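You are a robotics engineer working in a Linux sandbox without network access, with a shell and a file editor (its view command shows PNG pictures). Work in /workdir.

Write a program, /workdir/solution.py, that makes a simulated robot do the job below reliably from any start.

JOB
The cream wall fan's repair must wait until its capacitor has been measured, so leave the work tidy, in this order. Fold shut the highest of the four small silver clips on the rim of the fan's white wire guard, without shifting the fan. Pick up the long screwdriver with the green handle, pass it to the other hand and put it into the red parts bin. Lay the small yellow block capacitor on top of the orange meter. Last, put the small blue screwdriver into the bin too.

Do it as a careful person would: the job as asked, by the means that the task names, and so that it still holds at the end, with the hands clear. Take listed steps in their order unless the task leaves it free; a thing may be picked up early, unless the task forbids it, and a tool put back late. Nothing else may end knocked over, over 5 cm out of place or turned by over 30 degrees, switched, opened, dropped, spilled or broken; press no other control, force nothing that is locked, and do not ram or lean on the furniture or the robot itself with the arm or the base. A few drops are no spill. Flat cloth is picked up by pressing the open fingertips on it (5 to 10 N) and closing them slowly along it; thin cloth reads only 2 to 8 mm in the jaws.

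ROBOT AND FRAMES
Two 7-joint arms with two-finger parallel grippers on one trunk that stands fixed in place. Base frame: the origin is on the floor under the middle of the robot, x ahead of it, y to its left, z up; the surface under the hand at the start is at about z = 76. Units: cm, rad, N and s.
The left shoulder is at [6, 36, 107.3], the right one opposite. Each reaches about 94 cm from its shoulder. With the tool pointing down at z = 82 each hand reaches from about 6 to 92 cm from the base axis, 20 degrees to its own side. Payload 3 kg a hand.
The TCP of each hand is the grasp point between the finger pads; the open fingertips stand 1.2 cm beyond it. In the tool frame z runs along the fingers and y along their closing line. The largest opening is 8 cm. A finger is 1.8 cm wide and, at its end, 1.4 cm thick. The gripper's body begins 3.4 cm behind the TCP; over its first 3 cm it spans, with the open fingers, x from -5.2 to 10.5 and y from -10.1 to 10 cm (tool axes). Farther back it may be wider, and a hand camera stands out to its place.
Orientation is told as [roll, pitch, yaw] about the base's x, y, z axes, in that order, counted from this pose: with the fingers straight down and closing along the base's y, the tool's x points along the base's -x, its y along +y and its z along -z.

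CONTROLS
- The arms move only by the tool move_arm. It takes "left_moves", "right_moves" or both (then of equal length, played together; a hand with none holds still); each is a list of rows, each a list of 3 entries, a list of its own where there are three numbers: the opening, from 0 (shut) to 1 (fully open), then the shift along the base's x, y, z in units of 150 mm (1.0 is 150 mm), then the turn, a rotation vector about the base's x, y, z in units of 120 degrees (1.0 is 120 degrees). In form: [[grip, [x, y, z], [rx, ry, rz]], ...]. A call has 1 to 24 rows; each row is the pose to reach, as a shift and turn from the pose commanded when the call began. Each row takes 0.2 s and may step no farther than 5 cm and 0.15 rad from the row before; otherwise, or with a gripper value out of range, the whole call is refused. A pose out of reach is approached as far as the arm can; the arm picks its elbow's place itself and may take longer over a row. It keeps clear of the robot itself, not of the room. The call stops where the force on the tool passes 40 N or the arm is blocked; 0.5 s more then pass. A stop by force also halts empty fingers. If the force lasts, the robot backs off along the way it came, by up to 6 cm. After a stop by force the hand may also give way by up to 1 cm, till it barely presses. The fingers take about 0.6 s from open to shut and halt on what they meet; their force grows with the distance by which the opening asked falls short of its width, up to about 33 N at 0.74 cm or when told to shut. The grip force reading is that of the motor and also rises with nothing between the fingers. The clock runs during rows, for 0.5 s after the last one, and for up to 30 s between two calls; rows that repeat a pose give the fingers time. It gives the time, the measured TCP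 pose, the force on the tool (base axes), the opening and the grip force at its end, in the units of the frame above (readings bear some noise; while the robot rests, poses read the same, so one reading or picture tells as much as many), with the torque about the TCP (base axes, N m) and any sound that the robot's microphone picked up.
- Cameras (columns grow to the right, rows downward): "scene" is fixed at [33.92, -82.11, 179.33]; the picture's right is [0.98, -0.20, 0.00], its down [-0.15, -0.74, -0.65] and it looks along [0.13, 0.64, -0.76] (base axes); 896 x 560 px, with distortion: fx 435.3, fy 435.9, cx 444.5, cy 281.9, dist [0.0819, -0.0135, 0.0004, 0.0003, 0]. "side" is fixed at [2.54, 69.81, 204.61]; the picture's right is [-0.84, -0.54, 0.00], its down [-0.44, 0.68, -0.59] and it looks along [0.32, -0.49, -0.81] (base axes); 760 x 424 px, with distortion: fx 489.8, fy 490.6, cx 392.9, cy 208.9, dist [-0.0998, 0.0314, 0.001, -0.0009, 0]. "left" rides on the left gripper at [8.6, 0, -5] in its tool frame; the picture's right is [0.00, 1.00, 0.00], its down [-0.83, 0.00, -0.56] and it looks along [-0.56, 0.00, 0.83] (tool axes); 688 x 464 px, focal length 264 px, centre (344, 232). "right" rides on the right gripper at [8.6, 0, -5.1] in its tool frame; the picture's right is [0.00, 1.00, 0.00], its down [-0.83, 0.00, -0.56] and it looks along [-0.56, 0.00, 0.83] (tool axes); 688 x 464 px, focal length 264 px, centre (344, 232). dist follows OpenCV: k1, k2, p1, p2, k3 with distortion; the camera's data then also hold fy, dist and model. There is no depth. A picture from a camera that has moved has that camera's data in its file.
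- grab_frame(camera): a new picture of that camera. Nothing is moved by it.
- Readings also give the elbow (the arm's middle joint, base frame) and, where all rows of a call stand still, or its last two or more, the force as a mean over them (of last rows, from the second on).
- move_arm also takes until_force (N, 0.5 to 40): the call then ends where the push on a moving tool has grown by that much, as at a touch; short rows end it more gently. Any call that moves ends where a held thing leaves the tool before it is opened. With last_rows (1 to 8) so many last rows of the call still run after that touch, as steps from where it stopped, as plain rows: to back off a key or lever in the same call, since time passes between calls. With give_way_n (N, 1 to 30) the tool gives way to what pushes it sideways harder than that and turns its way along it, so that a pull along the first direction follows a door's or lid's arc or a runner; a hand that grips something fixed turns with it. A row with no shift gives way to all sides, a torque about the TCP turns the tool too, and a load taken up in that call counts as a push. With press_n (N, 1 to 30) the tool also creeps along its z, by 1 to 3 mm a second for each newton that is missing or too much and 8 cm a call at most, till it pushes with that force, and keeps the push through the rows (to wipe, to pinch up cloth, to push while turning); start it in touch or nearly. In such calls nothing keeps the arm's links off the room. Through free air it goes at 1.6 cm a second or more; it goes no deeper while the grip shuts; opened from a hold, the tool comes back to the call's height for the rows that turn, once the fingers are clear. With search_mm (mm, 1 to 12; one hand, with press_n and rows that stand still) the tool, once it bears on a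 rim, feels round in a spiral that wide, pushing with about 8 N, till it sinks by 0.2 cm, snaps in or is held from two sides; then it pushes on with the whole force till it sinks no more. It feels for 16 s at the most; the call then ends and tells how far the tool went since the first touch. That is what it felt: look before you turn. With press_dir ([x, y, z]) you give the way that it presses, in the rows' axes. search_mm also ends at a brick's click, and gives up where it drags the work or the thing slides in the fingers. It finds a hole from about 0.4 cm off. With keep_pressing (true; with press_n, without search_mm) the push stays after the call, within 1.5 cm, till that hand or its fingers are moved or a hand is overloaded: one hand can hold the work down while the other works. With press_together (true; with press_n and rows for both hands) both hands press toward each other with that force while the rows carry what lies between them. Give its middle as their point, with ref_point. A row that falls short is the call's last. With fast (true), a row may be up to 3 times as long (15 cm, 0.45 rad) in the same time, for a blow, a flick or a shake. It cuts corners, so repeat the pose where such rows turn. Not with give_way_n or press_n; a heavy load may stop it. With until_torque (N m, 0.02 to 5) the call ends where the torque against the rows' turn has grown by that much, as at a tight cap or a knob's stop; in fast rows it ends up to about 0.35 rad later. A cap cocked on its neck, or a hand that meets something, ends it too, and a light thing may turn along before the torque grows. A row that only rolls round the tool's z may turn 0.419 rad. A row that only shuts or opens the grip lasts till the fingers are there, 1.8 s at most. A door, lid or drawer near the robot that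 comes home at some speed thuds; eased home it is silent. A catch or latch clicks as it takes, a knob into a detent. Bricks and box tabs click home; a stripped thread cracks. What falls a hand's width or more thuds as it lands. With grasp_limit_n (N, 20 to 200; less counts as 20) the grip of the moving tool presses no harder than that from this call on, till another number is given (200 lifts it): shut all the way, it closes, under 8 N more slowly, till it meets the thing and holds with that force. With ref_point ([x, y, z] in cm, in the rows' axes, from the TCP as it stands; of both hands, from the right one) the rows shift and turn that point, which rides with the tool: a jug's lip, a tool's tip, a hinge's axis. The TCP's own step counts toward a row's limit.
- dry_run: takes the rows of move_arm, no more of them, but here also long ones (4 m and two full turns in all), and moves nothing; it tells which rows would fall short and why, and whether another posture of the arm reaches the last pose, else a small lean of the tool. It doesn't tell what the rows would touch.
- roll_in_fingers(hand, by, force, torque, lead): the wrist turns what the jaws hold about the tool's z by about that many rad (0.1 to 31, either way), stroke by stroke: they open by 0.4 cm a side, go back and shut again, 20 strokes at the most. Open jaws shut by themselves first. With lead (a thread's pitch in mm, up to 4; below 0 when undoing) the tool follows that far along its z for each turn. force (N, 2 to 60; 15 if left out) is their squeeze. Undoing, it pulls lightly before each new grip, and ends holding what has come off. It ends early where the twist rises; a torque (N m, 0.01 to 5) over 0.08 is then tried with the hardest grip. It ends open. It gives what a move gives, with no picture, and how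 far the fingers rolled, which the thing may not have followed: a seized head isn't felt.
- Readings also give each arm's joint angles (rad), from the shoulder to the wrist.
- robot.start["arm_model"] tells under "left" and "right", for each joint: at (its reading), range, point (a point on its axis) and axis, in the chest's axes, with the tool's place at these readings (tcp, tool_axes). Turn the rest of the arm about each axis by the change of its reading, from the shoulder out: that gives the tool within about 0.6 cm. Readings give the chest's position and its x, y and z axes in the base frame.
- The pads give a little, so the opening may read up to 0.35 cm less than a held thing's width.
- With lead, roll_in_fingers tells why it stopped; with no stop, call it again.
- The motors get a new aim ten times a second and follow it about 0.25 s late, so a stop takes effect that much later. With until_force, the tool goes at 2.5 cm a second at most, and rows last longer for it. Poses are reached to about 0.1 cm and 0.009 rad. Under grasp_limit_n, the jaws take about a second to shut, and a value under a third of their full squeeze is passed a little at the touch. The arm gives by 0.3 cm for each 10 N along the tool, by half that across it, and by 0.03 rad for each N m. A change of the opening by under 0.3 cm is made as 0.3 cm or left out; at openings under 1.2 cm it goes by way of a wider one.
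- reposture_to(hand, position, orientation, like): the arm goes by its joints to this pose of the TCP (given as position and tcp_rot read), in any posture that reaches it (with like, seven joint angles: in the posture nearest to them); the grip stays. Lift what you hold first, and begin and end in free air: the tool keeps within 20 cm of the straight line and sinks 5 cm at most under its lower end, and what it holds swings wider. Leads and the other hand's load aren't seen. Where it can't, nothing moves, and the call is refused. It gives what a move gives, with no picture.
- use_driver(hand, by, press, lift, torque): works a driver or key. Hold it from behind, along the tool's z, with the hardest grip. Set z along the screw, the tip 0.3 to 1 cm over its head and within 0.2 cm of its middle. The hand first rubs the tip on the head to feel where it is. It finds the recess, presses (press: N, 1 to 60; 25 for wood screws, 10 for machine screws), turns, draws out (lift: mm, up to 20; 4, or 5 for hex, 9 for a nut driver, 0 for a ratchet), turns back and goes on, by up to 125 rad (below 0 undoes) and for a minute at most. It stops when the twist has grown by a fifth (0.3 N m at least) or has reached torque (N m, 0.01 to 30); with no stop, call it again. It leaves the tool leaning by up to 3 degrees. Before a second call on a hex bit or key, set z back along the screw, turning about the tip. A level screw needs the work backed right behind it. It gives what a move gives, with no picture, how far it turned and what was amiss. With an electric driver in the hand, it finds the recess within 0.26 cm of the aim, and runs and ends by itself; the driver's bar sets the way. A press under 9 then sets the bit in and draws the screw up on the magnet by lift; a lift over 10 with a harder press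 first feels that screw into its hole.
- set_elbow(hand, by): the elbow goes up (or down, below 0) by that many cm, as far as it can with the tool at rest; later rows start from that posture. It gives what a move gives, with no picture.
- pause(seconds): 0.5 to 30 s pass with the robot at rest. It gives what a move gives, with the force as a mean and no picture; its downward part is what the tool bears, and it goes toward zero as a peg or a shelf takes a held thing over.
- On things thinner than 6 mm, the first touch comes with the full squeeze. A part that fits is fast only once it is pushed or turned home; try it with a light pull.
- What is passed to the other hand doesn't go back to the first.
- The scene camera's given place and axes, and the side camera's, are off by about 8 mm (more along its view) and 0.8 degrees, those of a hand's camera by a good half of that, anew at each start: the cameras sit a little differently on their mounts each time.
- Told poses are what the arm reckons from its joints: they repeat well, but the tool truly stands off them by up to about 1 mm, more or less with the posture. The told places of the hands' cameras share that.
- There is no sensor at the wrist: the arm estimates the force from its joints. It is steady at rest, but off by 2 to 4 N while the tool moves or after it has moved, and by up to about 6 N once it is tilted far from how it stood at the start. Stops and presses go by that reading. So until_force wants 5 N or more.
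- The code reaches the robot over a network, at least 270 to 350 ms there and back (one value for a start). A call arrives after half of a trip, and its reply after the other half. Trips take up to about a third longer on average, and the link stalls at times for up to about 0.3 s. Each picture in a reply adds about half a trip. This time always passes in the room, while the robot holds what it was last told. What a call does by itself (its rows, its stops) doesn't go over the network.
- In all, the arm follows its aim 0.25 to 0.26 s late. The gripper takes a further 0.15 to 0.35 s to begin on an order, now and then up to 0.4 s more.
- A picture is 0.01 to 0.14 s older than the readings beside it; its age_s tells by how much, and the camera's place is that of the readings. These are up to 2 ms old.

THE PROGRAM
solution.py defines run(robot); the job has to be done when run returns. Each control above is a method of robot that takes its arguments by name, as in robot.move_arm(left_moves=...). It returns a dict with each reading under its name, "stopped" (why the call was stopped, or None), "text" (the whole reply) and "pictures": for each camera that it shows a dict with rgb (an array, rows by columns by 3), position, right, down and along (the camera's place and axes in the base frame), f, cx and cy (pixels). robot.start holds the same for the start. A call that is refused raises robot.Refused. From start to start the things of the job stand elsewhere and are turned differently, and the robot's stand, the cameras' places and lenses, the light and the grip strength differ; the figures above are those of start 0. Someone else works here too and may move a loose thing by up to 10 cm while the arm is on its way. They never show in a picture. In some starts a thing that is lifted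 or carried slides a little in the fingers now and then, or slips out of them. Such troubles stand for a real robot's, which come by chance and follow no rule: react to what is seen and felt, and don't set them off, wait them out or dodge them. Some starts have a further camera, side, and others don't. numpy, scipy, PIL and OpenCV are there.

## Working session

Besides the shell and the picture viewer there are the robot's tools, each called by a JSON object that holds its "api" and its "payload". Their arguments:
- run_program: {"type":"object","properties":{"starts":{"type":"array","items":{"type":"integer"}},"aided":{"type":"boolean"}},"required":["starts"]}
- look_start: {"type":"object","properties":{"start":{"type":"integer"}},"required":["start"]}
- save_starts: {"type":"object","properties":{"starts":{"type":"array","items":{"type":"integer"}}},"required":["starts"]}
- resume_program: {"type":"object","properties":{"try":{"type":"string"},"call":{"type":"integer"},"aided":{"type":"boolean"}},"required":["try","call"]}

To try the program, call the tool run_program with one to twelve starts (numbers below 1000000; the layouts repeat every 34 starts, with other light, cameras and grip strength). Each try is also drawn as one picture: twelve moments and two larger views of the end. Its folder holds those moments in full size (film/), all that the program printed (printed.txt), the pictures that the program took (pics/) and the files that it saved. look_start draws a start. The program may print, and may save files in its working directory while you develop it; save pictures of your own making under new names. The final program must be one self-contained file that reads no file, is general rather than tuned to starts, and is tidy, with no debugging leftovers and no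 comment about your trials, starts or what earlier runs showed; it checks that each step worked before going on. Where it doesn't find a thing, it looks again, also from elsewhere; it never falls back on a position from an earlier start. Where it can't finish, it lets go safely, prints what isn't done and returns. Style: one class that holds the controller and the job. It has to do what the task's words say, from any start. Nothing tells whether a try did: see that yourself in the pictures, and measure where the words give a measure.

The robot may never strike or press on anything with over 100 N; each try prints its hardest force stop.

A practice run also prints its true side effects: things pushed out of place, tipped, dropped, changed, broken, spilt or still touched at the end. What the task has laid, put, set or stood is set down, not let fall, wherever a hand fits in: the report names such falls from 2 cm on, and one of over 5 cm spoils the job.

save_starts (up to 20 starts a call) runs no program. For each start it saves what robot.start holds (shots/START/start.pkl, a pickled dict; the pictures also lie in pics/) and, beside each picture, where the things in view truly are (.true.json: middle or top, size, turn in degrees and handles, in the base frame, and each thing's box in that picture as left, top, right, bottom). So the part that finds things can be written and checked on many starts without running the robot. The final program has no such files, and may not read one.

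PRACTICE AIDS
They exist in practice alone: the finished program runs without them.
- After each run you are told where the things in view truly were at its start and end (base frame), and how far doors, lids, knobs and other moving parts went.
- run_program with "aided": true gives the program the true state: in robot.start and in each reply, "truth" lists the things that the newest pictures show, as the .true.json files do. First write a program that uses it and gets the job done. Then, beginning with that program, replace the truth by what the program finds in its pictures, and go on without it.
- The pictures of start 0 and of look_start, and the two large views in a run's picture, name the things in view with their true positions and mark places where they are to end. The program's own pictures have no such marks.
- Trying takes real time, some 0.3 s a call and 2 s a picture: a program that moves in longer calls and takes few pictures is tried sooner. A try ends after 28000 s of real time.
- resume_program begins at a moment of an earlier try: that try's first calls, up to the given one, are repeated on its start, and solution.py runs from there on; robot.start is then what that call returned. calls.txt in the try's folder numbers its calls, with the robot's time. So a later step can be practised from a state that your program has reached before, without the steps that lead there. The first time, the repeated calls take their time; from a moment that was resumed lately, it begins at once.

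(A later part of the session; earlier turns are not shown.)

```bash
cd /workdir && cat src/steps.py src/dev.py
```

```text
    # ---- looking about

    def look_at(self, hand, target, distance, sight=-UP, yaws=range(0, 360, 30)):
        """Take a picture of a point, looking along the given line of sight as nearly as is easy."""
        self.park(OTHER[hand])
        options = []
        for yaw, pitch, roll in product(yaws, range(-40, 81, 20), (-40, -20, 0, 20, 40)):
            rot = tool_axes(yaw, pitch, roll)
            options.append(SimpleNamespace(p=target - rot @ (CAMERA_IN_TOOL + distance * SIGHT), rot=rot,
                                           penalty=4 * np.linalg.norm(rot @ SIGHT - sight) + 0.003 * abs(roll)))
        best = self.choose(hand, options, self.opening[hand], margin=6, entry=0 * UP)
        self.travel(hand, best.p, best.rot, best.q)
        if hand not in self.held and self.opening[hand] < 8:
            self.grip(hand, 8)
        return self.snap(hand)

    def survey(self):
        """Calibrate both hand cameras and find the things of the job, and the spare capacitor among them."""
        views = [self.snap(hand) for hand in SIDE]
        self.update("fan", views)
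        for hand in ("right", "left"):
            side = SIDE[hand]
            middle = np.array([43.0, 20.0 * side, BENCH])
            views += [self.look_at(hand, middle, distance, np.multiply(sight, (1, side, 1)), [yaw * side])
                      for sight, yaw, distance in SURVEY]
            self.calibrate(hand, views[-len(SURVEY):], middle)
        self.places.clear()
        for name in COLOURS:
            self.update(name, views)

    def find(self, name, hand=None):
        """Look straight down at a thing: where it is expected, and then all over the bench."""
        expected = self.places.get(name, np.zeros(4))[:2]
        spots = sorted(product(*SEARCH), key=lambda spot: np.linalg.norm(spot - expected))
        if name in self.places:
            spots.insert(0, self.middle(name)[:2])
        for _ in range(len(spots) + 4):
            if not spots:
                break
            spot = spots.pop(0)
            try:
                view = self.look_at(hand or ("left" if spot[1] > 5 else "right"), np.append(spot, BENCH),
                                    46 if name in ("bin", "fan") else 36)
            except RuntimeError:
                if hand in self.held or not hand or not self.state["stopped"]:
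                    continue
                raise
            if self.update(name, [view]):
                if np.linalg.norm(self.middle(name)[:2] - spot) < (3 if name == "bin" else 12):
                    return
                spots.insert(0, self.middle(name)[:2])
        raise RuntimeError(f"the {name} is nowhere to be seen")

    def still_there(self, name, hand, slack):
        """Look from where the hand is. Tells whether a thing is where it was thought to be."""
        views, before = [self.snap(hand)], self.places[name]
        self.tinge(name, views)
        place, score = self.fit(name, views, before)
        return score > 0.4 and self.apart(name, place, before) < slack

    # ---- the clip

    def shut_clip(self):
        """Draw the shut fingertips across the rim, so that they fold the clip over till it clicks."""
        hand = "left"
        if "fan" not in self.places:
            self.find("fan")
        place = self.places["fan"]
        views = [self.look_at(hand, placed(place, CLIP_HINGE), 20, turn(UP, place[3]) @ sight) for sight in CLIP_SIGHTS]
        place, clarity = self.fit_rim(views, place)
        if clarity < 0.7:
            self.find("fan")
            raise RuntimeError("the guard's rim did not show clearly")
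        self.places["fan"] = place
        axis, radial = np.array([FAN_AXIS, CLIP_RADIAL]) @ turn(UP, place[3]).T
        rot = np.column_stack([-axis, np.cross(radial, axis), -radial])

        def tips_at(lead, height):
            return placed(place, CLIP_HINGE) + (lead - 0.9) * axis + (height + 1.2) * radial

        self.grip(hand, 0)
        self.go_to(hand, tips_at(-1.9, 9), rot)
        self.glide(hand, tips_at(-1.9, 3), rot)
        self.clicked, height = False, 0.7
        for _ in range(3):
            free = self.glide(hand, tips_at(-1.9, height), rot, step=0.5, until_force=6)
            for lead in np.arange(-0.4, 1.3, 0.17):
                if free and not self.clicked:
                    free = self.glide(hand, tips_at(lead, height), rot, step=0.3, until_force=6)
            self.shift(hand, 0.6 * (radial - axis), step=0.3)
            self.glide(hand, tips_at(-1.9, 3), rot, step=1.0)
            if self.clicked:
                break
            height += -0.3 if free else 0.25
        self.glide(hand, tips_at(-1.9, 9), rot)
        if not self.clicked:
            raise RuntimeError("the clip did not click shut")

    # ---- picking up

    def plan_grasp(self, name, hand):
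        """The easiest way to take a thing, and to set it down later, without touching anything else."""
        place, grasp = self.places[name], GRASPS["shaft" if name == "green" and self.taker else name]
        skip = [name, "bench", "arm", self.support(self.middle(name)) == "meter" and "meter"]
        found = []
        for (yaw, along, opening, dislike), pitch in product(grasp["sides"], grasp["pitches"]):
            axes, options = tool_axes(yaw, pitch), []
            spot = along * X
            tcp = spot + SOLIDS[name][5] / 2 * UP - 0.5 * axes[:, 2]
            tcp[2] = max(tcp[2], grasp["gap"] - (finger_points(0) @ axes.T)[..., 2].min())
            load = SimpleNamespace(name=name, axes=axes.T, origin=-tcp @ axes)
            for skew in (0, -12, 12, -24, 24, -35, 35):
                options.append(SimpleNamespace(
                    p=placed(place, spot + turn(UP, skew) @ (tcp - spot)), rot=turn(UP, place[3] + skew) @ axes,
                    hand=hand, opening=opening, load=load,
                    penalty=dislike + 0.03 * abs(pitch - grasp["pitches"][0]) + 0.04 * abs(skew) + (skew / 25) ** 2
                    + 0.05 * max(0, -10 - SIDE[hand] * place[1])))
            with suppress(RuntimeError):
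                best = self.choose(hand, options, opening, skip=skip, margin=2)
                if name != "green":
                    best.cost += self.choose(hand, self.put_poses(load), opening, skip=[GOALS[name], *skip]).cost
                found.append(best)
        return min(found, key=lambda option: option.cost, default=None)

    def pick(self, name):
        """Pick a thing up, with whichever hand does it more easily. The green screwdriver stays with its taker."""
        hands = [self.taker] if name == "green" and self.taker else SIDE
        grasps = [grasp for grasp in (self.plan_grasp(name, hand) for hand in hands) if grasp]
        if not grasps:
            raise RuntimeError(f"no hand can get at the {name}")
        grasp = min(grasps, key=lambda option: option.cost)
        hand, before = grasp.hand, self.places[name]
        if name == "blue":
            self.find("bin", hand)
        self.park(OTHER[hand])
        self.travel(hand, grasp.p + HOVER * UP, grasp.rot, grasp.q)
        if not self.update(name, [self.snap(hand)]) or self.apart(name, self.places[name], before) > 1.2:
            raise RuntimeError(f"the {name} is not where it was seen")
        place = self.places[name]
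        rot = turn(UP, place[3] - before[3]) @ grasp.rot
        p = placed(place, (grasp.p - before[:3]) @ turn(UP, before[3]))
        self.grip(hand, grasp.opening)
        self.glide(hand, p + 4 * UP, rot, until_force=12)
        if not self.glide(hand, p, rot, step=0.5, until_force=8):
            self.shift(hand, 0.3 * UP)
            place[2] += self.pose(hand)[0][2] - p[2] - 0.3
        if not self.still_there(name, hand, 0.9):
            self.glide(hand, p + HOVER * UP)
            raise RuntimeError(f"the {name} is not between the fingers")
        grasp.load.width = self.grip(hand, 0)
        if grasp.load.width < 0.08:
            raise RuntimeError(f"the fingers closed beside the {name}")
        self.held[hand] = grasp.load
        del self.places[name]
        self.shift(hand, 6 * UP, step=1.0)

    def hand_over(self, giver):
        """One hand holds the green screwdriver out, and the other takes it by the shaft."""
        taker, load, side = OTHER[giver], self.held[giver], -SIDE[giver]
        (_, along, opening, _), = GRASPS["shaft"]["sides"]
        spot, upright = np.array([along, 0, SOLIDS["green"][5] / 2]), tool_axes(0, GRASPS["shaft"]["pitches"][0])
        take_axes = turn(X, -90 * side) @ upright
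        take_tcp = spot - 0.5 * take_axes[:, 2]
        self.park(taker)
        self.check_load(giver)
        heading, roll, x, y, height = np.array(list(product(*MEETINGS))).T
        axes = Rotation.from_euler("ZX", side * np.column_stack([heading, roll]), degrees=True).as_matrix()
        origin, here = np.column_stack([x, side * y, BENCH + height]), self.pose(giver)[0]
        give_rot, take_rot = axes @ load.axes.T, axes @ take_axes
        give_p, take_p = origin - give_rot @ load.origin, origin + axes @ take_tcp
        give_q, give_cost = self.costs(giver, give_p, give_rot, 5.5, margin=5)
        take_q, take_cost = self.costs(taker, take_p, take_rot, opening, ["arm"], 5, -9 * take_rot[:, :, 2])
        beneath = np.hstack([np.linspace(here, origin, 8, axis=1), np.linspace(give_p, take_p, 3, axis=1)])
        beneath[..., 2] = BENCH + 1
        cost = (give_cost + take_cost + 0.1 * height + 0.02 * np.linalg.norm(give_p - here, axis=1)
                + 0.25 * np.maximum(0, 8 - self.distance(beneath, ["spare", "blue", "capacitor"]).min(1)))
        best = cost.argmin()
        if not np.isfinite(cost[best]):
            raise RuntimeError("there is no room for passing the screwdriver")
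        self.travel(giver, give_p[best], give_rot[best], give_q[best])
        way_out = -9 * take_rot[best][:, 2]
        self.travel(taker, take_p[best] + way_out, take_rot[best], take_q[best])
        self.grip(taker, 5)
        self.check_load(giver, taker)
        p, rot = self.pose(giver)
        axes = rot @ load.axes
        arrived = self.glide(taker, p + rot @ load.origin + axes @ take_tcp, axes @ take_axes, 1.0, until_force=8)
        if not arrived or not 0.08 < self.grip(taker, 0) < 1:
            self.grip(taker, 5)
            self.shift(taker, way_out)
            raise RuntimeError(f"the {taker} hand did not get hold of the shaft")
        self.held[taker] = SimpleNamespace(name="green", axes=upright.T, origin=0.5 * UP - spot @ upright,
                                           width=self.state[taker + "_grip_width"])
        self.taker = taker
        self.release(giver, -9 * rot[:, 2])
        del self.places["green"]

    # ---- putting down

    def put_poses(self, load):
        """The tool's poses for setting a load down at its goal."""
        place = self.places[GOALS[load.name]]
        if load.name == "capacitor":
            rots = [(turn(UP, place[3] + yaw + skew) @ load.axes.T, skew) for yaw in (0, 180) for skew in (0, -15, 15)]
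            return [SimpleNamespace(p=placed(place, [0, 0.35, FLOORS["meter"]]) - rot @ load.origin, rot=rot,
                                    penalty=0.1 * abs(skew)) for rot, skew in rots]
        if load.name == "green":
            butt = tool_axes(0) @ (load.origin + load.axes @ [SOLIDS["green"][0], 0, SOLIDS["green"][5] / 2])
            along, height = min(6.5, -8.5 - butt[0]), max(9.5, -butt[2])
            return [SimpleNamespace(p=placed(place, [0, along * way, height]), rot=tool_axes(place[3] + 90 * way),
                                    penalty=0) for way in (1, -1)]
        return [SimpleNamespace(p=placed(place, [-4.45 * way, -2.3, 3.8]), penalty=0,
                                rot=tool_axes(place[3] + 90 - 90 * way, 33, -8 * way)) for way in (1, -1)]

    def underside(self, hand, p, rot):
        """The height of a load's lowest point, with the hand at a pose."""
        load = self.held[hand]
        corners = np.vstack([*coloured_hulls(load.name), (SOLIDS[load.name][1], 0, SOLIDS[load.name][5] / 2)])
        return ((corners @ load.axes.T + load.origin) @ rot.T + p)[:, 2].min()

    def put(self, hand):
        """Carry the load to the bin or the meter, lower it till it is down, and let go."""
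        self.park(OTHER[hand])
        load = self.held[hand]
        goal = GOALS[load.name]
        for _ in range(4):
            options = self.put_poses(load)
            rise = (BENCH + SOLIDS[goal][5] + 3.3 - self.underside(hand, options[0].p, options[0].rot)) * UP
            best = self.choose(hand, options, load.width + 1.6, skip=[goal, "bench"], margin=2, entry=rise)
            self.travel(hand, best.p + rise, best.rot, best.q)
            if load.name == "green" and not self.check_load(hand):
                continue
            if self.still_there(goal, hand, 1.3):
                free = self.glide(hand, best.p - 1.2 * (goal == "meter") * UP, best.rot, step=0.6, until_force=7)
                gap = self.underside(hand, *self.pose(hand)) - BENCH - FLOORS[goal]
                if (gap < 3.3) if goal == "bin" else (gap < 1.5 and not free):
                    if not free:
                        self.shift(hand, 0.1 * UP)
                    self.release(hand, rise + 2 * UP)
                    return
                self.glide(hand, best.p + rise)
            self.find(goal, hand)
        raise RuntimeError(f"the {load.name} could not be set down at the {goal}")

    def set_aside(self, hand):
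        """Lay the load down on a free part of the bench."""
        self.park(OTHER[hand])
        load = self.held[hand]
        rots = [turn(UP, yaw) @ load.axes.T for yaw in range(0, 360, 45)]
        options = [SimpleNamespace(p=np.array([x, y, BENCH]) - rot @ load.origin, rot=rot, penalty=0.02 * abs(y - 10))
                   for x, y, rot in product((48, 56), range(-20, 51, 10), rots)]
        best = self.choose(hand, options, 6, skip=["bench"], margin=6)
        self.travel(hand, best.p + 8 * UP, best.rot, best.q)
        self.glide(hand, best.p - UP, best.rot, step=0.6, until_force=7)
        self.shift(hand, 0.1 * UP)
        self.release(hand, HOVER * UP)

    # ---- the job

    def bring(self, name):
        """Take a thing to its goal, and look whether it lies there."""
        goal = GOALS[name]
        if not self.held:
            if goal not in self.places:
                self.find(goal)
            self.find(name)
            if self.support(self.middle(name)) != goal:
                self.pick(name)
        if self.held:
            if name == "green" and not self.taker:
                self.hand_over(*self.held)
            hand, = self.held
            self.put(hand)
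            view = self.look_at(hand, self.places[goal][:3], 42)
            if not (self.update(goal, [view]) and self.update(name, [view])):
                raise RuntimeError(f"the {name} was not seen at the {goal}")
        if self.support(self.middle(name)) != goal:
            raise RuntimeError(f"the {name} lies beside the {goal}")
        if name == "green" and not self.taker:
            raise RuntimeError("it lies in the bin but has not been passed over")

    def attempt(self, title, action, *arguments, tries=3):
        """Try an action till it works. A load that has failed twice is laid down, to be taken anew."""
        for failures in range(tries):
            try:
                if failures % 3 == 2 and action == self.bring and self.held:
                    self.set_aside(*self.held)
                action(*arguments)
                return True
            except (RuntimeError, self.robot.Refused) as trouble:
                print(f"Trying to {title}: {trouble}.")
        return False

    def run(self):
        steps = [("find the things", 3, self.survey), ("shut the clip", 3, self.shut_clip),
                 ("pass the green screwdriver over and put it in the bin", 9, self.bring, "green"),
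                 ("lay the capacitor on the meter", 9, self.bring, "capacitor"),
                 ("put the blue screwdriver in the bin", 9, self.bring, "blue")]
        while steps:
            title, tries, *action = steps[0]
            if not self.attempt(title, *action, tries=tries):
                break
            steps.pop(0)
        for hand in list(self.held):
            self.attempt("lay the load down", self.set_aside, hand)
        for hand in sorted(SIDE, key=lambda hand: self.pose(hand)[0][2], reverse=True):
            self.attempt("take the hands clear", self.park, hand)
        print("Not done: " + "; ".join(title for title, *_ in steps) + "." if steps else "All done.")


def run(robot):
    Job(robot).run()

import pickle, sys, traceback, time
NAMES={'green screwdriver':'green','odds bin':'bin','old capacitor':'capacitor','capacitor meter':'meter','small blue screwdriver':'blue','new black capacitor':'spare'}
def _place(k,t):
    if k=='fan': return np.array([t['pivot'][0]+12.53,t['pivot'][1]-6.55,76,30.27])
    p=np.array([*t['centre'][:2],t['foot_top_z'][0],t['yaw']])
    if k in('capacitor','spare'): p[:3]=placed(p,[-0.33,0,0])
    return p
class Dev(Job):
    def __init__(s,robot):
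        super().__init__(robot); s.n=0; s.tr={}; s.note(robot.start); s.log=open('log.txt','w',buffering=1)
        class Spy:
            Refused=robot.Refused
            def __getattr__(_,k): return getattr(robot,k)
            def grab_frame(_,camera): s.last_reply=robot.grab_frame(camera=camera); return s.last_reply
        s.robot=Spy()
    def say(s,*a): print(*a,file=s.log)
    def note(s,r):
        out={}
        for t in r.get('truth') or []:
            k='fan' if t['name']=='upper loop-side guard clip' else NAMES.get(t['name'],t['name'])
            out[k]=t
        s.tr.update(out); return out
    def where(s):
        f=sys._getframe(2); tags=[]
        while f and f.f_code.co_name!='run':
            if f.f_code.co_name not in('<listcomp>','attempt','follow','command','bring','<genexpr>'): tags.append(f.f_code.co_name)
            f=f.f_back
        return '.'.join(reversed(tags))
    def snap(s,hand):
        v=super().snap(hand); now=s.note(s.last_reply); tag=s.where()
        p=dict(s.last_reply['pictures'][hand]); rgb=p.pop('rgb')
        held={h:dict(vars(l)) for h,l in s.held.items()}
        pickle.dump(dict(hand=hand,tag=tag,pic=p,png=cv2.imencode('.png',rgb[...,::-1])[1],truth=now,alltruth=dict(s.tr),held=held,
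            poses={h:s.pose(h) for h in SIDE},widths={h:s.state[h+'_grip_width'] for h in SIDE},joints={h:s.joints(h) for h in SIDE},places=dict(s.places),mount=dict(s.mount),tint=dict(s.tint)),open(f'v{s.n:03d}.pkl','wb'))
        s.say(f'  [pic {s.n} {hand} {tag}]'); s.n+=1
        return v
    def command(s,control,**a):
        h=a.get('hand') or ('left' if 'left_moves' in a else 'right')
        try: super().command(control,**a)
        except s.robot.Refused as e: s.say('REFUSED',control,h,str(e)[:200],a.get('position')); raise
        finally:
            st=s.state
            extra=[l[-60:] for l in st['text'].split('\n') if 'heard' in l or 'reach' in l]
            s.say(f"  {st['clock']:.0f} {s.where()} {h[0]} {np.round(st[h+'_position'],1).tolist()} F{np.round(st[h+'_wrist_force'],0).astype(int).tolist()} w{st[h+'_grip_width']} q{np.round(st[h+'_joint angles'],1).tolist()}",(st['stopped'] or '')[:70],*extra)
    def err(s,name,p):
        if name not in s.tr or p is None: return ''
        t=_place(name,s.tr[name]); per=180 if name in('capacitor','spare') else 360
        e=np.array([*(p-t)[:3],(p[3]-t[3]+per/2)%per-per/2])
        return 'err '+str(e.round(2).tolist())+(' BIG' if np.abs(e*[1,1,0,0.12]).max()>0.6 else '')
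    def locate(s,name,views):
        p=super().locate(name,views)
        s.say('LOC',name,None if p is None else p.round(1).tolist(),s.err(name,p),[(round(float(c),2),*q[[0,1,3]].round().astype(int).tolist()) for q,c in sorted(s.fits,key=lambda f:-f[1])[:3]]); return p
    def fit(s,name,views,guess):
        p,c=super().fit(name,views,guess)
        if sys._getframe(1).f_code.co_name=='still_there': s.say('STILL',name,'score %.2f apart %.2f'%(c,s.apart(name,p,guess)),s.err(name,guess))
        return p,c
    def fit_rim(s,views,place):
        p,c=super().fit_rim(views,place); e=''
        if 'fan' in s.tr: e=((placed(p,CLIP_HINGE)-s.tr['fan']['pivot'])@turn(UP,30.27)@np.c_[FAN_AXIS,CLIP_RADIAL,np.cross(FAN_AXIS,CLIP_RADIAL)]).round(2)
        s.say('RIM',p.round(2),'clarity %.2f'%c,e); return p,c
    def calibrate(s,hand,*a):
        super().calibrate(hand,*a); s.say('CAL',hand,s.mount[hand][:3].round(2),np.degrees(s.mount[hand][3:]).round(2),s.tint[hand].round(2))
    def check_load(s,hand,*o):
        r=super().check_load(hand,*o); l=s.held[hand]; p,R=s.pose(hand); e=''
        if l.name in s.tr: e=((np.array(s.tr[l.name]['centre'])-p)@R-l.origin-l.axes@[0,0,SOLIDS[l.name][5]/2]).round(1)
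        s.say('LOAD',r,s.info[0].round(1),'%.2f %.2f'%s.info[1:],e); return r
    def attempt(s,title,action,*a,**k):
        s.say('STEP',title); return super().attempt(title,action,*a,**k)
def run(robot):
    import builtins
    j=Dev(robot)
    def pr(*a,**k):
        builtins.print(*a,**k)
        if 'file' not in k: builtins.print('PRINT',*a,file=j.log)
    globals()['print']=pr
    j.run()
```

{"api": "run_program", "payload": {"starts": [0,2], "aided": true}}

```text
start 0: the program ran to its end; ended at 493 s after 193 calls; force stops 0; side effects: none; picture: runs/011_start0/film.png
truly, at the start (base frame, cm): upper loop-side guard clip middle [78.3, 22.6, 106.0], turned to 80.0 degrees (shut 0.0, open 80.0); green screwdriver middle [83.2, -30.3, 77.4], turned 11.0 degrees; odds bin middle [35.5, -23.6, 82.2], turned -90.0 degrees; old capacitor middle [45.2, 2.3, 76.9], turned 146.0 degrees; capacitor meter middle [30.5, 23.3, 78.3], turned -54.0 degrees; small blue screwdriver middle [47.1, -53.8, 76.8], turned 56.0 degrees
truly, at the end (base frame, cm): green screwdriver middle [35.2, -23.6, 77.6], turned -180.0 degrees; odds bin middle [35.5, -23.6, 82.2], turned -90.0 degrees; old capacitor middle [30.6, 23.8, 80.5], turned 126.0 degrees; capacitor meter middle [30.5, 23.4, 78.3], turned -54.0 degrees; small blue screwdriver middle [56.1, 9.9, 76.8], turned 0.0 degrees
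truly, parts that move: upper loop-side guard clip turns from 0 (shut) to 80 (open) degrees: 80 at the start, 0.1 to 80 on the way, 0.1 at the end; pliers handle turns from 0 (shut) to 32 (open) degrees: 0.2 at the start, 0.2 to 0.2 on the way, 0.2 at the end; meter test key slides from 0 (shut) to 2 (open) mm: -0 at the start, -0 to -0 on the way, -0 at the end; fan head turns from 0 (shut) to 35 (open) degrees: 0.1 at the start, 0.1 to 0.2 on the way, 0.2 at the end; fan rotor turns from 0 (shut) to 360 (open) degrees: -0 at the start, -0 to -0 on the way, -0 at the end; fan tilt joint turns from 0 (shut) to 25 (open) degrees: -0 at the start, -0 to -0 on the way, -0 at the end; meter needle turns from 0 (shut) to 90 (open) degrees: 0 at the start, 0 to 0 on the way, 0 at the end; upper neck-side guard clip turns from 0 (shut) to 80 (open) degrees: 80 at the start, 80 to 80 on the way, 80 at the end
Trying to put the blue screwdriver in the bin: the right hand has no clear way there.
Trying to put the blue screwdriver in the bin: the right hand has no clear way there.
Trying to put the blue screwdriver in the bin: the left hand has no clear way there.
Trying to put the blue screwdriver in the bin: the left hand has no clear way there.
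Trying to put the blue screwdriver in the bin: the left hand has no clear way there.
Trying to put the blue screwdriver in the bin: the left hand has no clear way there.
Trying to put the blue screwdriver in the bin: the left hand has no clear way there.
Trying to put the blue screwdriver in the bin: the left hand has no clear way there.
Trying to put the blue screwdriver in the bin: the left hand has no clear way there.
Not done: put the blue screwdriver in the bin.

start 2: the program ran to its end; ended at 512 s after 206 calls; force stops 0; side effects: none; picture: runs/011_start2/film.png
truly, at the start (base frame, cm): upper loop-side guard clip middle [83.3, 37.6, 106.0], turned to 80.0 degrees (shut 0.0, open 80.0); green screwdriver middle [88.2, -15.3, 77.4], turned 11.0 degrees; odds bin middle [38.6, -18.1, 82.2], turned -74.0 degrees; old capacitor middle [47.5, -2.6, 76.9], turned -177.0 degrees; capacitor meter middle [33.2, 33.6, 78.3], turned 14.0 degrees; small blue screwdriver middle [46.8, -38.2, 76.8], turned 105.0 degrees
truly, at the end (base frame, cm): upper loop-side guard clip middle [84.3, 37.9, 106.3], turned to 0.1 degrees (shut 0.0, open 80.0); green screwdriver middle [38.1, -19.3, 77.6], turned -166.0 degrees; odds bin middle [38.5, -18.1, 82.2], turned -74.0 degrees; old capacitor middle [32.9, 33.9, 81.1], turned -179.0 degrees; capacitor meter middle [33.2, 33.6, 78.3], turned 14.0 degrees; small blue screwdriver middle [48.0, 20.0, 76.8], turned 135.0 degrees
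truly, parts that move: upper loop-side guard clip turns from 0 (shut) to 80 (open) degrees: 80 at the start, 0.1 to 80 on the way, 0.1 at the end; pliers handle turns from 0 (shut) to 32 (open) degrees: 0.2 at the start, 0.2 to 0.2 on the way, 0.2 at the end; meter test key slides from 0 (shut) to 2 (open) mm: -0 at the start, -0 to -0 on the way, -0 at the end; meter needle turns from 0 (shut) to 90 (open) degrees: 0 at the start, 0 to 0 on the way, 0 at the end; fan head turns from 0 (shut) to 35 (open) degrees: 0.1 at the start, 0.1 to 0.2 on the way, 0.2 at the end; fan rotor turns from 0 (shut) to 360 (open) degrees: -0 at the start, -0.1 to -0 on the way, -0.1 at the end; fan tilt joint turns from 0 (shut) to 25 (open) degrees: -0 at the start, -0 to -0 on the way, -0 at the end; upper neck-side guard clip turns from 0 (shut) to 80 (open) degrees: 80 at the start, 80 to 80 on the way, 80 at the end
Trying to pass the green screwdriver over and put it in the bin: the green left the left hand.
Trying to lay the capacitor on the meter: the right arm found no way.
Trying to put the blue screwdriver in the bin: the right hand has no clear way there.
Trying to put the blue screwdriver in the bin: the right hand has no clear way there.
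Trying to put the blue screwdriver in the bin: the right hand has no clear way there.
Trying to put the blue screwdriver in the bin: the right hand has no clear way there.
Trying to put the blue screwdriver in the bin: the right hand has no clear way there.
Trying to put the blue screwdriver in the bin: the right hand has no clear way there.
Trying to put the blue screwdriver in the bin: the right hand has no clear way there.
Trying to put the blue screwdriver in the bin: the right hand has no clear way there.
Trying to put the blue screwdriver in the bin: the right hand has no clear way there.
Not done: put the blue screwdriver in the bin.
```

```bash
cd /workdir && cat > lg.sh <<'E'
#!/bin/bash
# short log
grep -E "^(LOC|STILL|RIM|CAL|LOAD|STEP|PRINT|REFUSED)|heard|force|block" runs/$1/log.txt | cut -c1-${2:-190}
E
chmod +x lg.sh; ./lg.sh 011_start0; echo; ./lg.sh 011_start2
```

```text
STEP find the things
LOC fan [91.8, 15.6, 76.0, 27.3] err [0.27, -0.32, 0.0, -2.93] [(0.66, 92, 16, 27), (0.32, 73, -5, 185), (0.29, 78, 21, 105)]
CAL right [-0.48  0.45  0.34] [-0.47  0.05 -0.15] [1.07 1.   0.93]
CAL left [-0.45 -0.02  0.45] [-0.24 -0.01 -0.09] [1.05 1.   0.98]
LOC bin [35.5, -23.6, 76.0, 270.2] err [-0.03, 0.05, 0.0, 0.21] [(1.07, 35, -24, 270), (1.06, 35, -24, 271), (1.05, 35, -23, 630)]
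LOC meter [30.4, 23.4, 76.0, 306.7] err [-0.09, 0.08, 0.0, 0.74] [(0.99, 30, 23, 307), (0.82, 31, 23, 307), (0.6, 38, 27, 111)]
LOC capacitor [45.6, 2.2, 76.0, 144.4] err [0.15, 0.08, 0.0, -1.63] [(1.06, 46, 2, 144), (1.02, 46, 2, 145), (1.01, 46, 2, 146)]
LOC green [83.1, -30.4, 76.0, 10.6] err [-0.06, -0.13, -0.2, -0.43] [(1.13, 83, -30, 11), (1.09, 83, -30, 371), (0.92, 74, -32, 191)]
LOC blue [46.7, -53.8, 76.0, 418.5] err [-0.43, -0.03, 0.0, 2.47] [(0.99, 47, -54, 418), (0.99, 47, -54, 59), (0.83, 45, -57, 239)]
LOC fan [91.2, 15.7, 76.0, 30.3] err [-0.28, -0.2, 0.0, -0.01] [(0.87, 91, 16, 30), (0.72, 68, 18, 115), (0.5, 80, -11, 244)]
LOC spare [50.1, -5.2, 76.0, 92.8] err [0.08, -0.12, 0.0, 2.84] [(0.87, 50, -5, 93), (0.87, 50, -5, 93), (0.53, 59, -21, 84)]
STEP shut the clip
RIM [91.44 15.89 76.   30.23] clarity 1.40 [-0.09  0.02  0.04]
  117 shut_clip.glide l [77.6, 23.1, 106.9] F[-1, 1, 0] w0.0 q[0.1, 0.3, 0.1, 1.9, 1.0, 0.2, -0.4]  heard: click
STEP pass the green screwdriver over and put it in the bin
LOC green [83.1, -30.3, 76.0, 10.9] err [-0.07, 0.02, -0.2, -0.07] [(1.06, 83, -30, 11), (0.8, 73, -32, 191)]
LOC green [83.2, -30.3, 76.0, 11.3] err [-0.05, -0.02, -0.2, 0.31] [(1.05, 83, -30, 11), (0.79, 74, -32, 191)]
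STILL green score 0.93 apart 0.06 err [-0.05, -0.02, -0.2, 0.31]
LOAD True [ 0.2  0.3 -0.2] -0.98 -0.95 [-0.1 -0.   0.1]
LOAD True [-0.   0.   0.2] -0.84 -0.81 [-0.1 -0.1  0. ]
LOAD True [-0.  -0.9  0. ] -0.94 -0.92 [ 0.2  0.  -0.1]
STILL bin score 0.76 apart 0.40 err [-0.03, 0.05, 0.0, 0.21]
LOC bin [35.4, -23.5, 76.0, 270.3] err [-0.15, 0.11, 0.0, 0.33] [(0.87, 35, -23, 270), (0.82, 37, -24, 450), (0.82, 37, -23, 451)]
LOC green [35.1, -23.5, 76.7, -179.7] err [-0.11, 0.12, 0.3, 0.31] [(0.88, 35, -23, -180), (0.75, 45, -23, 0)]
STEP lay the capacitor on the meter
LOC capacitor [45.5, 2.2, 76.0, 145.7] err [0.0, 0.07, 0.0, -0.32] [(0.97, 45, 2, 146)]
LOC capacitor [45.3, 2.1, 76.0, 146.0] err [-0.13, 0.03, 0.0, -0.02] [(0.93, 45, 2, 146)]
STILL capacitor score 0.86 apart 0.08 err [-0.13, 0.03, 0.0, -0.02]
STILL meter score 0.89 apart 0.16 err [-0.09, 0.08, 0.0, 0.74]
  288 put.glide r [30.7, 23.6, 81.4] F[2, 0, 3] w1.91 q[1.2, 0.7, 0.0, 1.8, -0.0, 0.7, -1.0] stopped in row 10 (right hand): the force on the tool changed by as mu
LOC meter [30.6, 23.4, 76.0, 306.1] err [0.09, 0.01, 0.0, 0.14] [(0.81, 31, 23, 306), (0.4, 33, 27, 508)]
LOC capacitor [30.8, 23.7, 79.6, 123.6] err [0.05, 0.14, 0.0, -2.37] [(0.95, 31, 24, 124)]
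STEP put the blue screwdriver in the bin
LOC blue [47.0, -53.8, 76.0, 416.5] err [-0.1, -0.0, 0.0, 0.51] [(0.94, 47, -54, 417), (0.79, 45, -57, 596)]
LOC bin [35.5, -23.5, 76.0, 270.0] err [-0.04, 0.15, 0.0, -0.04] [(0.86, 35, -23, 270), (0.81, 37, -23, 450), (0.81, 37, -23, 450)]
LOC blue [47.0, -53.8, 76.0, 415.4] err [-0.08, -0.02, 0.0, -0.65] [(0.94, 47, -54, 415), (0.79, 45, -57, 595)]
STILL blue score 0.84 apart 0.10 err [-0.08, -0.02, 0.0, -0.65]
PRINT Trying to put the blue screwdriver in the bin: the right hand has no clear way there.
PRINT Trying to put the blue screwdriver in the bin: the right hand has no clear way there.
  350 set_aside.glide r [45.9, 7.8, 77.6] F[0, 2, 1] w1.52 q[0.5, 0.7, 0.4, 1.8, -0.3, 0.9, 0.2] stopped in row 15 (right hand): the force on the tool changed by as mu
LOC blue [48.0, 9.9, 76.0, 44.0] err [-0.02, -0.05, 0.0, 0.0] [(0.9, 48, 10, 44), (0.74, 45, 7, 224)]
LOC bin [35.4, -23.5, 76.0, 270.3] err [-0.11, 0.11, 0.0, 0.28] [(0.83, 35, -23, 270), (0.79, 37, -23, 450), (0.79, 37, -23, 450)]
LOC blue [48.0, 10.1, 76.0, 45.1] err [-0.0, 0.07, 0.0, 1.05] [(0.93, 48, 10, 45), (0.77, 45, 7, 224)]
STILL blue score 0.90 apart 0.16 err [-0.0, 0.07, 0.0, 1.05]
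PRINT Trying to put the blue screwdriver in the bin: the left hand has no clear way there.
PRINT Trying to put the blue screwdriver in the bin: the left hand has no clear way there.
PRINT Trying to put the blue screwdriver in the bin: the left hand has no clear way there.
  398 set_aside.glide l [53.1, 9.9, 77.6] F[0, 0, 0] w1.52 q[0.4, 0.6, 0.0, 2.1, 0.2, 0.7, 0.4] stopped in row 16 (left hand): the force on the tool changed by as muc
LOC blue [55.9, 10.0, 76.0, 0.1] err [-0.01, 0.12, 0.0, 0.07] [(0.91, 56, 10, 0), (0.74, 52, 10, 180)]
LOC bin [35.4, -23.5, 76.0, 270.2] err [-0.11, 0.12, 0.0, 0.19] [(0.83, 35, -23, 270), (0.79, 37, -23, 450), (0.79, 37, -23, 450)]
LOC blue [55.9, 10.0, 76.0, -0.2] err [-0.01, 0.11, 0.0, -0.18] [(0.92, 56, 10, 0), (0.74, 52, 10, 180)]
STILL blue score 0.91 apart 0.14 err [-0.01, 0.11, 0.0, -0.18]
PRINT Trying to put the blue screwdriver in the bin: the left hand has no clear way there.
PRINT Trying to put the blue screwdriver in the bin: the left hand has no clear way there.
PRINT Trying to put the blue screwdriver in the bin: the left hand has no clear way there.
  440 set_aside.glide l [53.0, 10.0, 77.6] F[-1, -1, 1] w1.52 q[0.5, 0.6, 0.0, 2.1, 0.1, 0.7, 0.4] stopped in row 15 (left hand): the force on the tool changed by as muc
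LOC blue [56.0, 10.1, 76.0, 0.6] err [-0.1, 0.19, 0.0, 0.6] [(0.9, 56, 10, 1), (0.74, 52, 10, 181)]
LOC bin [35.4, -23.5, 76.0, 270.3] err [-0.14, 0.11, 0.0, 0.34] [(0.83, 35, -23, 270), (0.79, 37, -23, 450), (0.79, 37, -24, 450)]
LOC blue [56.0, 10.0, 76.0, 0.0] err [-0.09, 0.1, 0.0, 0.04] [(0.94, 56, 10, 0), (0.76, 52, 10, 181)]
STILL blue score 0.90 apart 0.10 err [-0.09, 0.1, 0.0, 0.04]
PRINT Trying to put the blue screwdriver in the bin: the left hand has no clear way there.
STEP lay the load down
  483 set_aside.glide l [53.1, 9.9, 77.6] F[-2, 0, 0] w1.52 q[0.4, 0.6, 0.0, 2.1, 0.2, 0.7, 0.4] stopped in row 16 (left hand): the force on the tool changed by as muc
STEP take the hands clear
STEP take the hands clear
PRINT Not done: put the blue screwdriver in the bin.

STEP find the things
LOC fan [97.0, 30.1, 76.0, 26.1] err [0.44, -0.86, 0.0, -4.14] BIG [(0.68, 97, 30, 26), (0.51, 97, 30, 27), (0.46, 83, 4, 239)]
CAL right [ 0.53 -0.25  0.25] [ 0.02  0.27 -0.36] [1.02 1.   0.97]
CAL left [ 0.17  0.04 -0.28] [-0.18 -0.05 -0.25] [1.02 1.   0.97]
LOC bin [38.5, -18.1, 76.0, 285.8] err [-0.11, 0.03, 0.0, -0.15] [(1.07, 38, -18, 286), (1.05, 39, -18, 286), (1.01, 39, -19, 287)]
LOC meter [33.1, 33.5, 76.0, 14.4] err [-0.09, -0.06, 0.0, 0.37] [(0.84, 33, 34, 14), (0.71, 63, -32, 349), (0.52, 63, -29, 548)]
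LOC capacitor [48.0, -2.7, 76.0, 182.1] err [0.16, -0.08, 0.0, -0.94] [(1.02, 48, -3, 182), (1.0, 48, -3, 3), (0.98, 48, -3, 4)]
LOC green [88.2, -15.2, 76.0, 11.3] err [0.01, 0.06, -0.2, 0.29] [(1.14, 88, -15, 11), (1.13, 88, -15, 371), (0.94, 79, -17, 191)]
LOC blue [46.8, -38.3, 76.0, 105.3] err [-0.05, -0.08, 0.0, 0.32] [(1.04, 47, -38, 105), (0.93, 47, -38, 466), (0.88, 48, -42, 286)]
LOC fan [96.5, 30.9, 76.0, 30.6] err [-0.08, -0.05, 0.0, 0.37] [(0.83, 96, 31, 31), (0.57, 76, 33, 115), (0.5, 91, 5, 264)]
LOC spare [55.1, 9.7, 76.0, 93.9] err [0.11, -0.19, 0.0, 3.87] [(0.87, 55, 10, 94), (0.85, 55, 10, 87), (0.29, 65, -1, 80)]
STEP shut the clip
RIM [96.52 30.94 76.   30.46] clarity 1.10 [-0.05 -0.01  0.04]
  120 shut_clip.glide l [82.7, 38.0, 107.0] F[-5, 3, 1] w0.0 q[-0.1, 0.4, 0.0, 1.7, 1.0, 0.4, -0.5]  heard: click
STEP pass the green screwdriver over and put it in the bin
LOC green [88.1, -15.3, 76.0, 11.2] err [-0.06, 0.04, -0.2, 0.15] [(1.04, 88, -15, 11), (0.78, 78, -17, 192)]
LOC green [88.1, -15.2, 76.0, 11.5] err [-0.06, 0.06, -0.2, 0.49] [(1.05, 88, -15, 11), (0.79, 79, -17, 191)]
STILL green score 0.95 apart 0.03 err [-0.06, 0.06, -0.2, 0.49]
LOAD True [ 0.3 -1.7 -0.2] -0.98 -0.95 [-0.1  0.  -0. ]
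LOAD True [-0.1  0.8  0.1] -0.86 -0.86 [-0.1 -0.   0. ]
LOAD False [-0.  -7.   0.1] -0.86 -0.72 [ 0.1 -0.   0.1]
LOAD True [0.  0.2 0. ] -0.87 -0.87 [-0.   0.   0.1]
STILL bin score 0.75 apart 0.13 err [-0.11, 0.03, 0.0, -0.15]
PRINT Trying to pass the green screwdriver over and put it in the bin: the green left the left hand.
LOC green [38.0, -19.3, 76.7, -166.0] err [-0.09, 0.0, 0.8, 0.03] [(0.91, 38, -19, -166), (0.74, 48, -17, 14)]
STEP lay the capacitor on the meter
LOC capacitor [47.9, -2.6, 76.0, 2.4] err [0.02, -0.01, 0.0, -0.62] [(0.66, 48, -3, 2), (0.66, 48, -3, 183), (0.66, 48, -3, 3)]
LOC capacitor [47.8, -2.6, 76.0, 2.9] err [-0.01, -0.0, 0.0, -0.08] [(0.97, 48, -3, 3)]
STILL capacitor score 0.91 apart 0.14 err [-0.01, -0.0, 0.0, -0.08]
REFUSED reposture_to right it found no way there; nothing moved [32.78094227245202, 33.815471738766384, 87.0]
REFUSED reposture_to right it found no way there; nothing moved [33.79009002084314, 31.300635305480927, 86.35100188679422]
REFUSED reposture_to right it found no way there; nothing moved [34.28245115678183, 30.19419610452993, 86.5546756034549]
PRINT Trying to lay the capacitor on the meter: the right arm found no way.
STILL meter score 0.72 apart 0.24 err [-0.09, -0.06, 0.0, 0.37]
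  280 put.glide r [33.3, 33.9, 82.2] F[1, -2, 2] w1.91 q[1.1, 1.2, 0.1, 0.8, 0.4, 1.4, 1.0] stopped in row 9 (right hand): the force on the tool changed by as muc
LOC meter [33.1, 33.6, 76.0, 13.3] err [-0.08, -0.04, 0.0, -0.71] [(0.89, 106, 57, 350), (0.88, 106, 57, 351), (0.7, 111, 61, 91)]
LOC capacitor [33.2, 34.0, 79.6, -0.4] err [-0.07, 0.05, -0.6, -1.42] [(0.93, 33, 34, 0)]
STEP put the blue screwdriver in the bin
LOC blue [46.8, -38.4, 76.0, 104.0] err [0.03, -0.18, 0.0, -1.03] [(0.94, 47, -38, 104), (0.79, 48, -42, 286)]
LOC bin [38.4, -18.1, 76.0, 285.6] err [-0.13, 0.01, 0.0, -0.43] [(0.9, 38, -18, 286), (0.85, 40, -18, 465), (0.85, 40, -18, 465)]
LOC blue [46.7, -38.2, 76.0, 106.0] err [-0.08, -0.05, 0.0, 1.03] [(0.9, 47, -38, 106), (0.76, 48, -42, 285)]
STILL blue score 0.56 apart 0.20 err [-0.08, -0.05, 0.0, 1.03]
PRINT Trying to put the blue screwdriver in the bin: the right hand has no clear way there.
PRINT Trying to put the blue screwdriver in the bin: the right hand has no clear way there.
  340 set_aside.glide r [50.2, 18.0, 77.5] F[1, -2, 2] w1.51 q[0.7, 0.9, 0.3, 1.5, -0.7, 0.9, -1.0] stopped in row 15 (right hand): the force on the tool changed by as mu
LOC blue [48.1, 20.0, 76.0, 134.5] err [0.12, -0.1, 0.0, -0.55] [(0.9, 48, 20, 134), (0.78, 51, 17, 315)]
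LOC bin [38.4, -18.1, 76.0, 285.4] err [-0.13, 0.01, 0.0, -0.56] [(0.9, 38, -18, 285), (0.85, 40, -18, 465), (0.85, 40, -18, 465)]
LOC blue [47.9, 20.0, 76.0, 135.9] err [-0.09, -0.08, 0.0, 0.92] [(0.91, 48, 20, 136), (0.76, 51, 17, 314)]
STILL blue score 0.74 apart 0.11 err [-0.09, -0.08, 0.0, 0.92]
PRINT Trying to put the blue screwdriver in the bin: the right hand has no clear way there.
PRINT Trying to put the blue screwdriver in the bin: the right hand has no clear way there.
PRINT Trying to put the blue screwdriver in the bin: the right hand has no clear way there.
  395 set_aside.glide r [50.1, 18.0, 77.6] F[0, -1, 2] w1.51 q[0.9, 0.9, -0.0, 1.5, -0.4, 0.8, -1.2] stopped in row 15 (right hand): the force on the tool changed by as mu
LOC blue [48.3, 19.9, 76.0, 134.5] err [0.06, -0.07, 0.0, -0.52] [(0.88, 48, 20, 134), (0.75, 51, 17, 315)]
LOC bin [38.3, -18.1, 76.0, 285.5] err [-0.16, 0.02, 0.0, -0.51] [(0.9, 38, -18, 285), (0.86, 40, -18, 465), (0.86, 40, -18, 465)]
LOC blue [48.1, 19.9, 76.0, 135.5] err [-0.08, -0.07, 0.0, 0.49] [(0.92, 48, 20, 135), (0.76, 51, 17, 314)]
STILL blue score 0.72 apart 0.16 err [-0.08, -0.07, 0.0, 0.49]
PRINT Trying to put the blue screwdriver in the bin: the right hand has no clear way there.
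PRINT Trying to put the blue screwdriver in the bin: the right hand has no clear way there.
PRINT Trying to put the blue screwdriver in the bin: the right hand has no clear way there.
  449 set_aside.glide r [50.1, 17.9, 77.6] F[1, -2, 4] w1.51 q[0.9, 0.9, 0.0, 1.5, -0.4, 0.8, -1.2] stopped in row 15 (right hand): the force on the tool changed by as mu
LOC blue [48.1, 20.0, 76.0, 134.0] err [0.14, -0.05, 0.0, -0.99] [(0.89, 48, 20, 134), (0.76, 51, 17, 315)]
LOC bin [38.4, -18.1, 76.0, 285.5] err [-0.14, 0.01, 0.0, -0.45] [(0.9, 38, -18, 286), (0.86, 40, -18, 465), (0.86, 40, -18, 465)]
LOC blue [47.9, 20.0, 76.0, 136.0] err [-0.08, -0.01, 0.0, 0.98] [(0.91, 48, 20, 136), (0.75, 51, 17, 315)]
STILL blue score 0.75 apart 0.22 err [-0.08, -0.01, 0.0, 0.98]
PRINT Trying to put the blue screwdriver in the bin: the right hand has no clear way there.
STEP lay the load down
  501 set_aside.glide r [50.1, 17.9, 77.6] F[1, 0, 2] w1.51 q[0.9, 0.9, -0.0, 1.5, -0.4, 0.8, -1.2] stopped in row 15 (right hand): the force on the tool changed by as mu
STEP take the hands clear
STEP take the hands clear
PRINT Not done: put the blue screwdriver in the bin.
```

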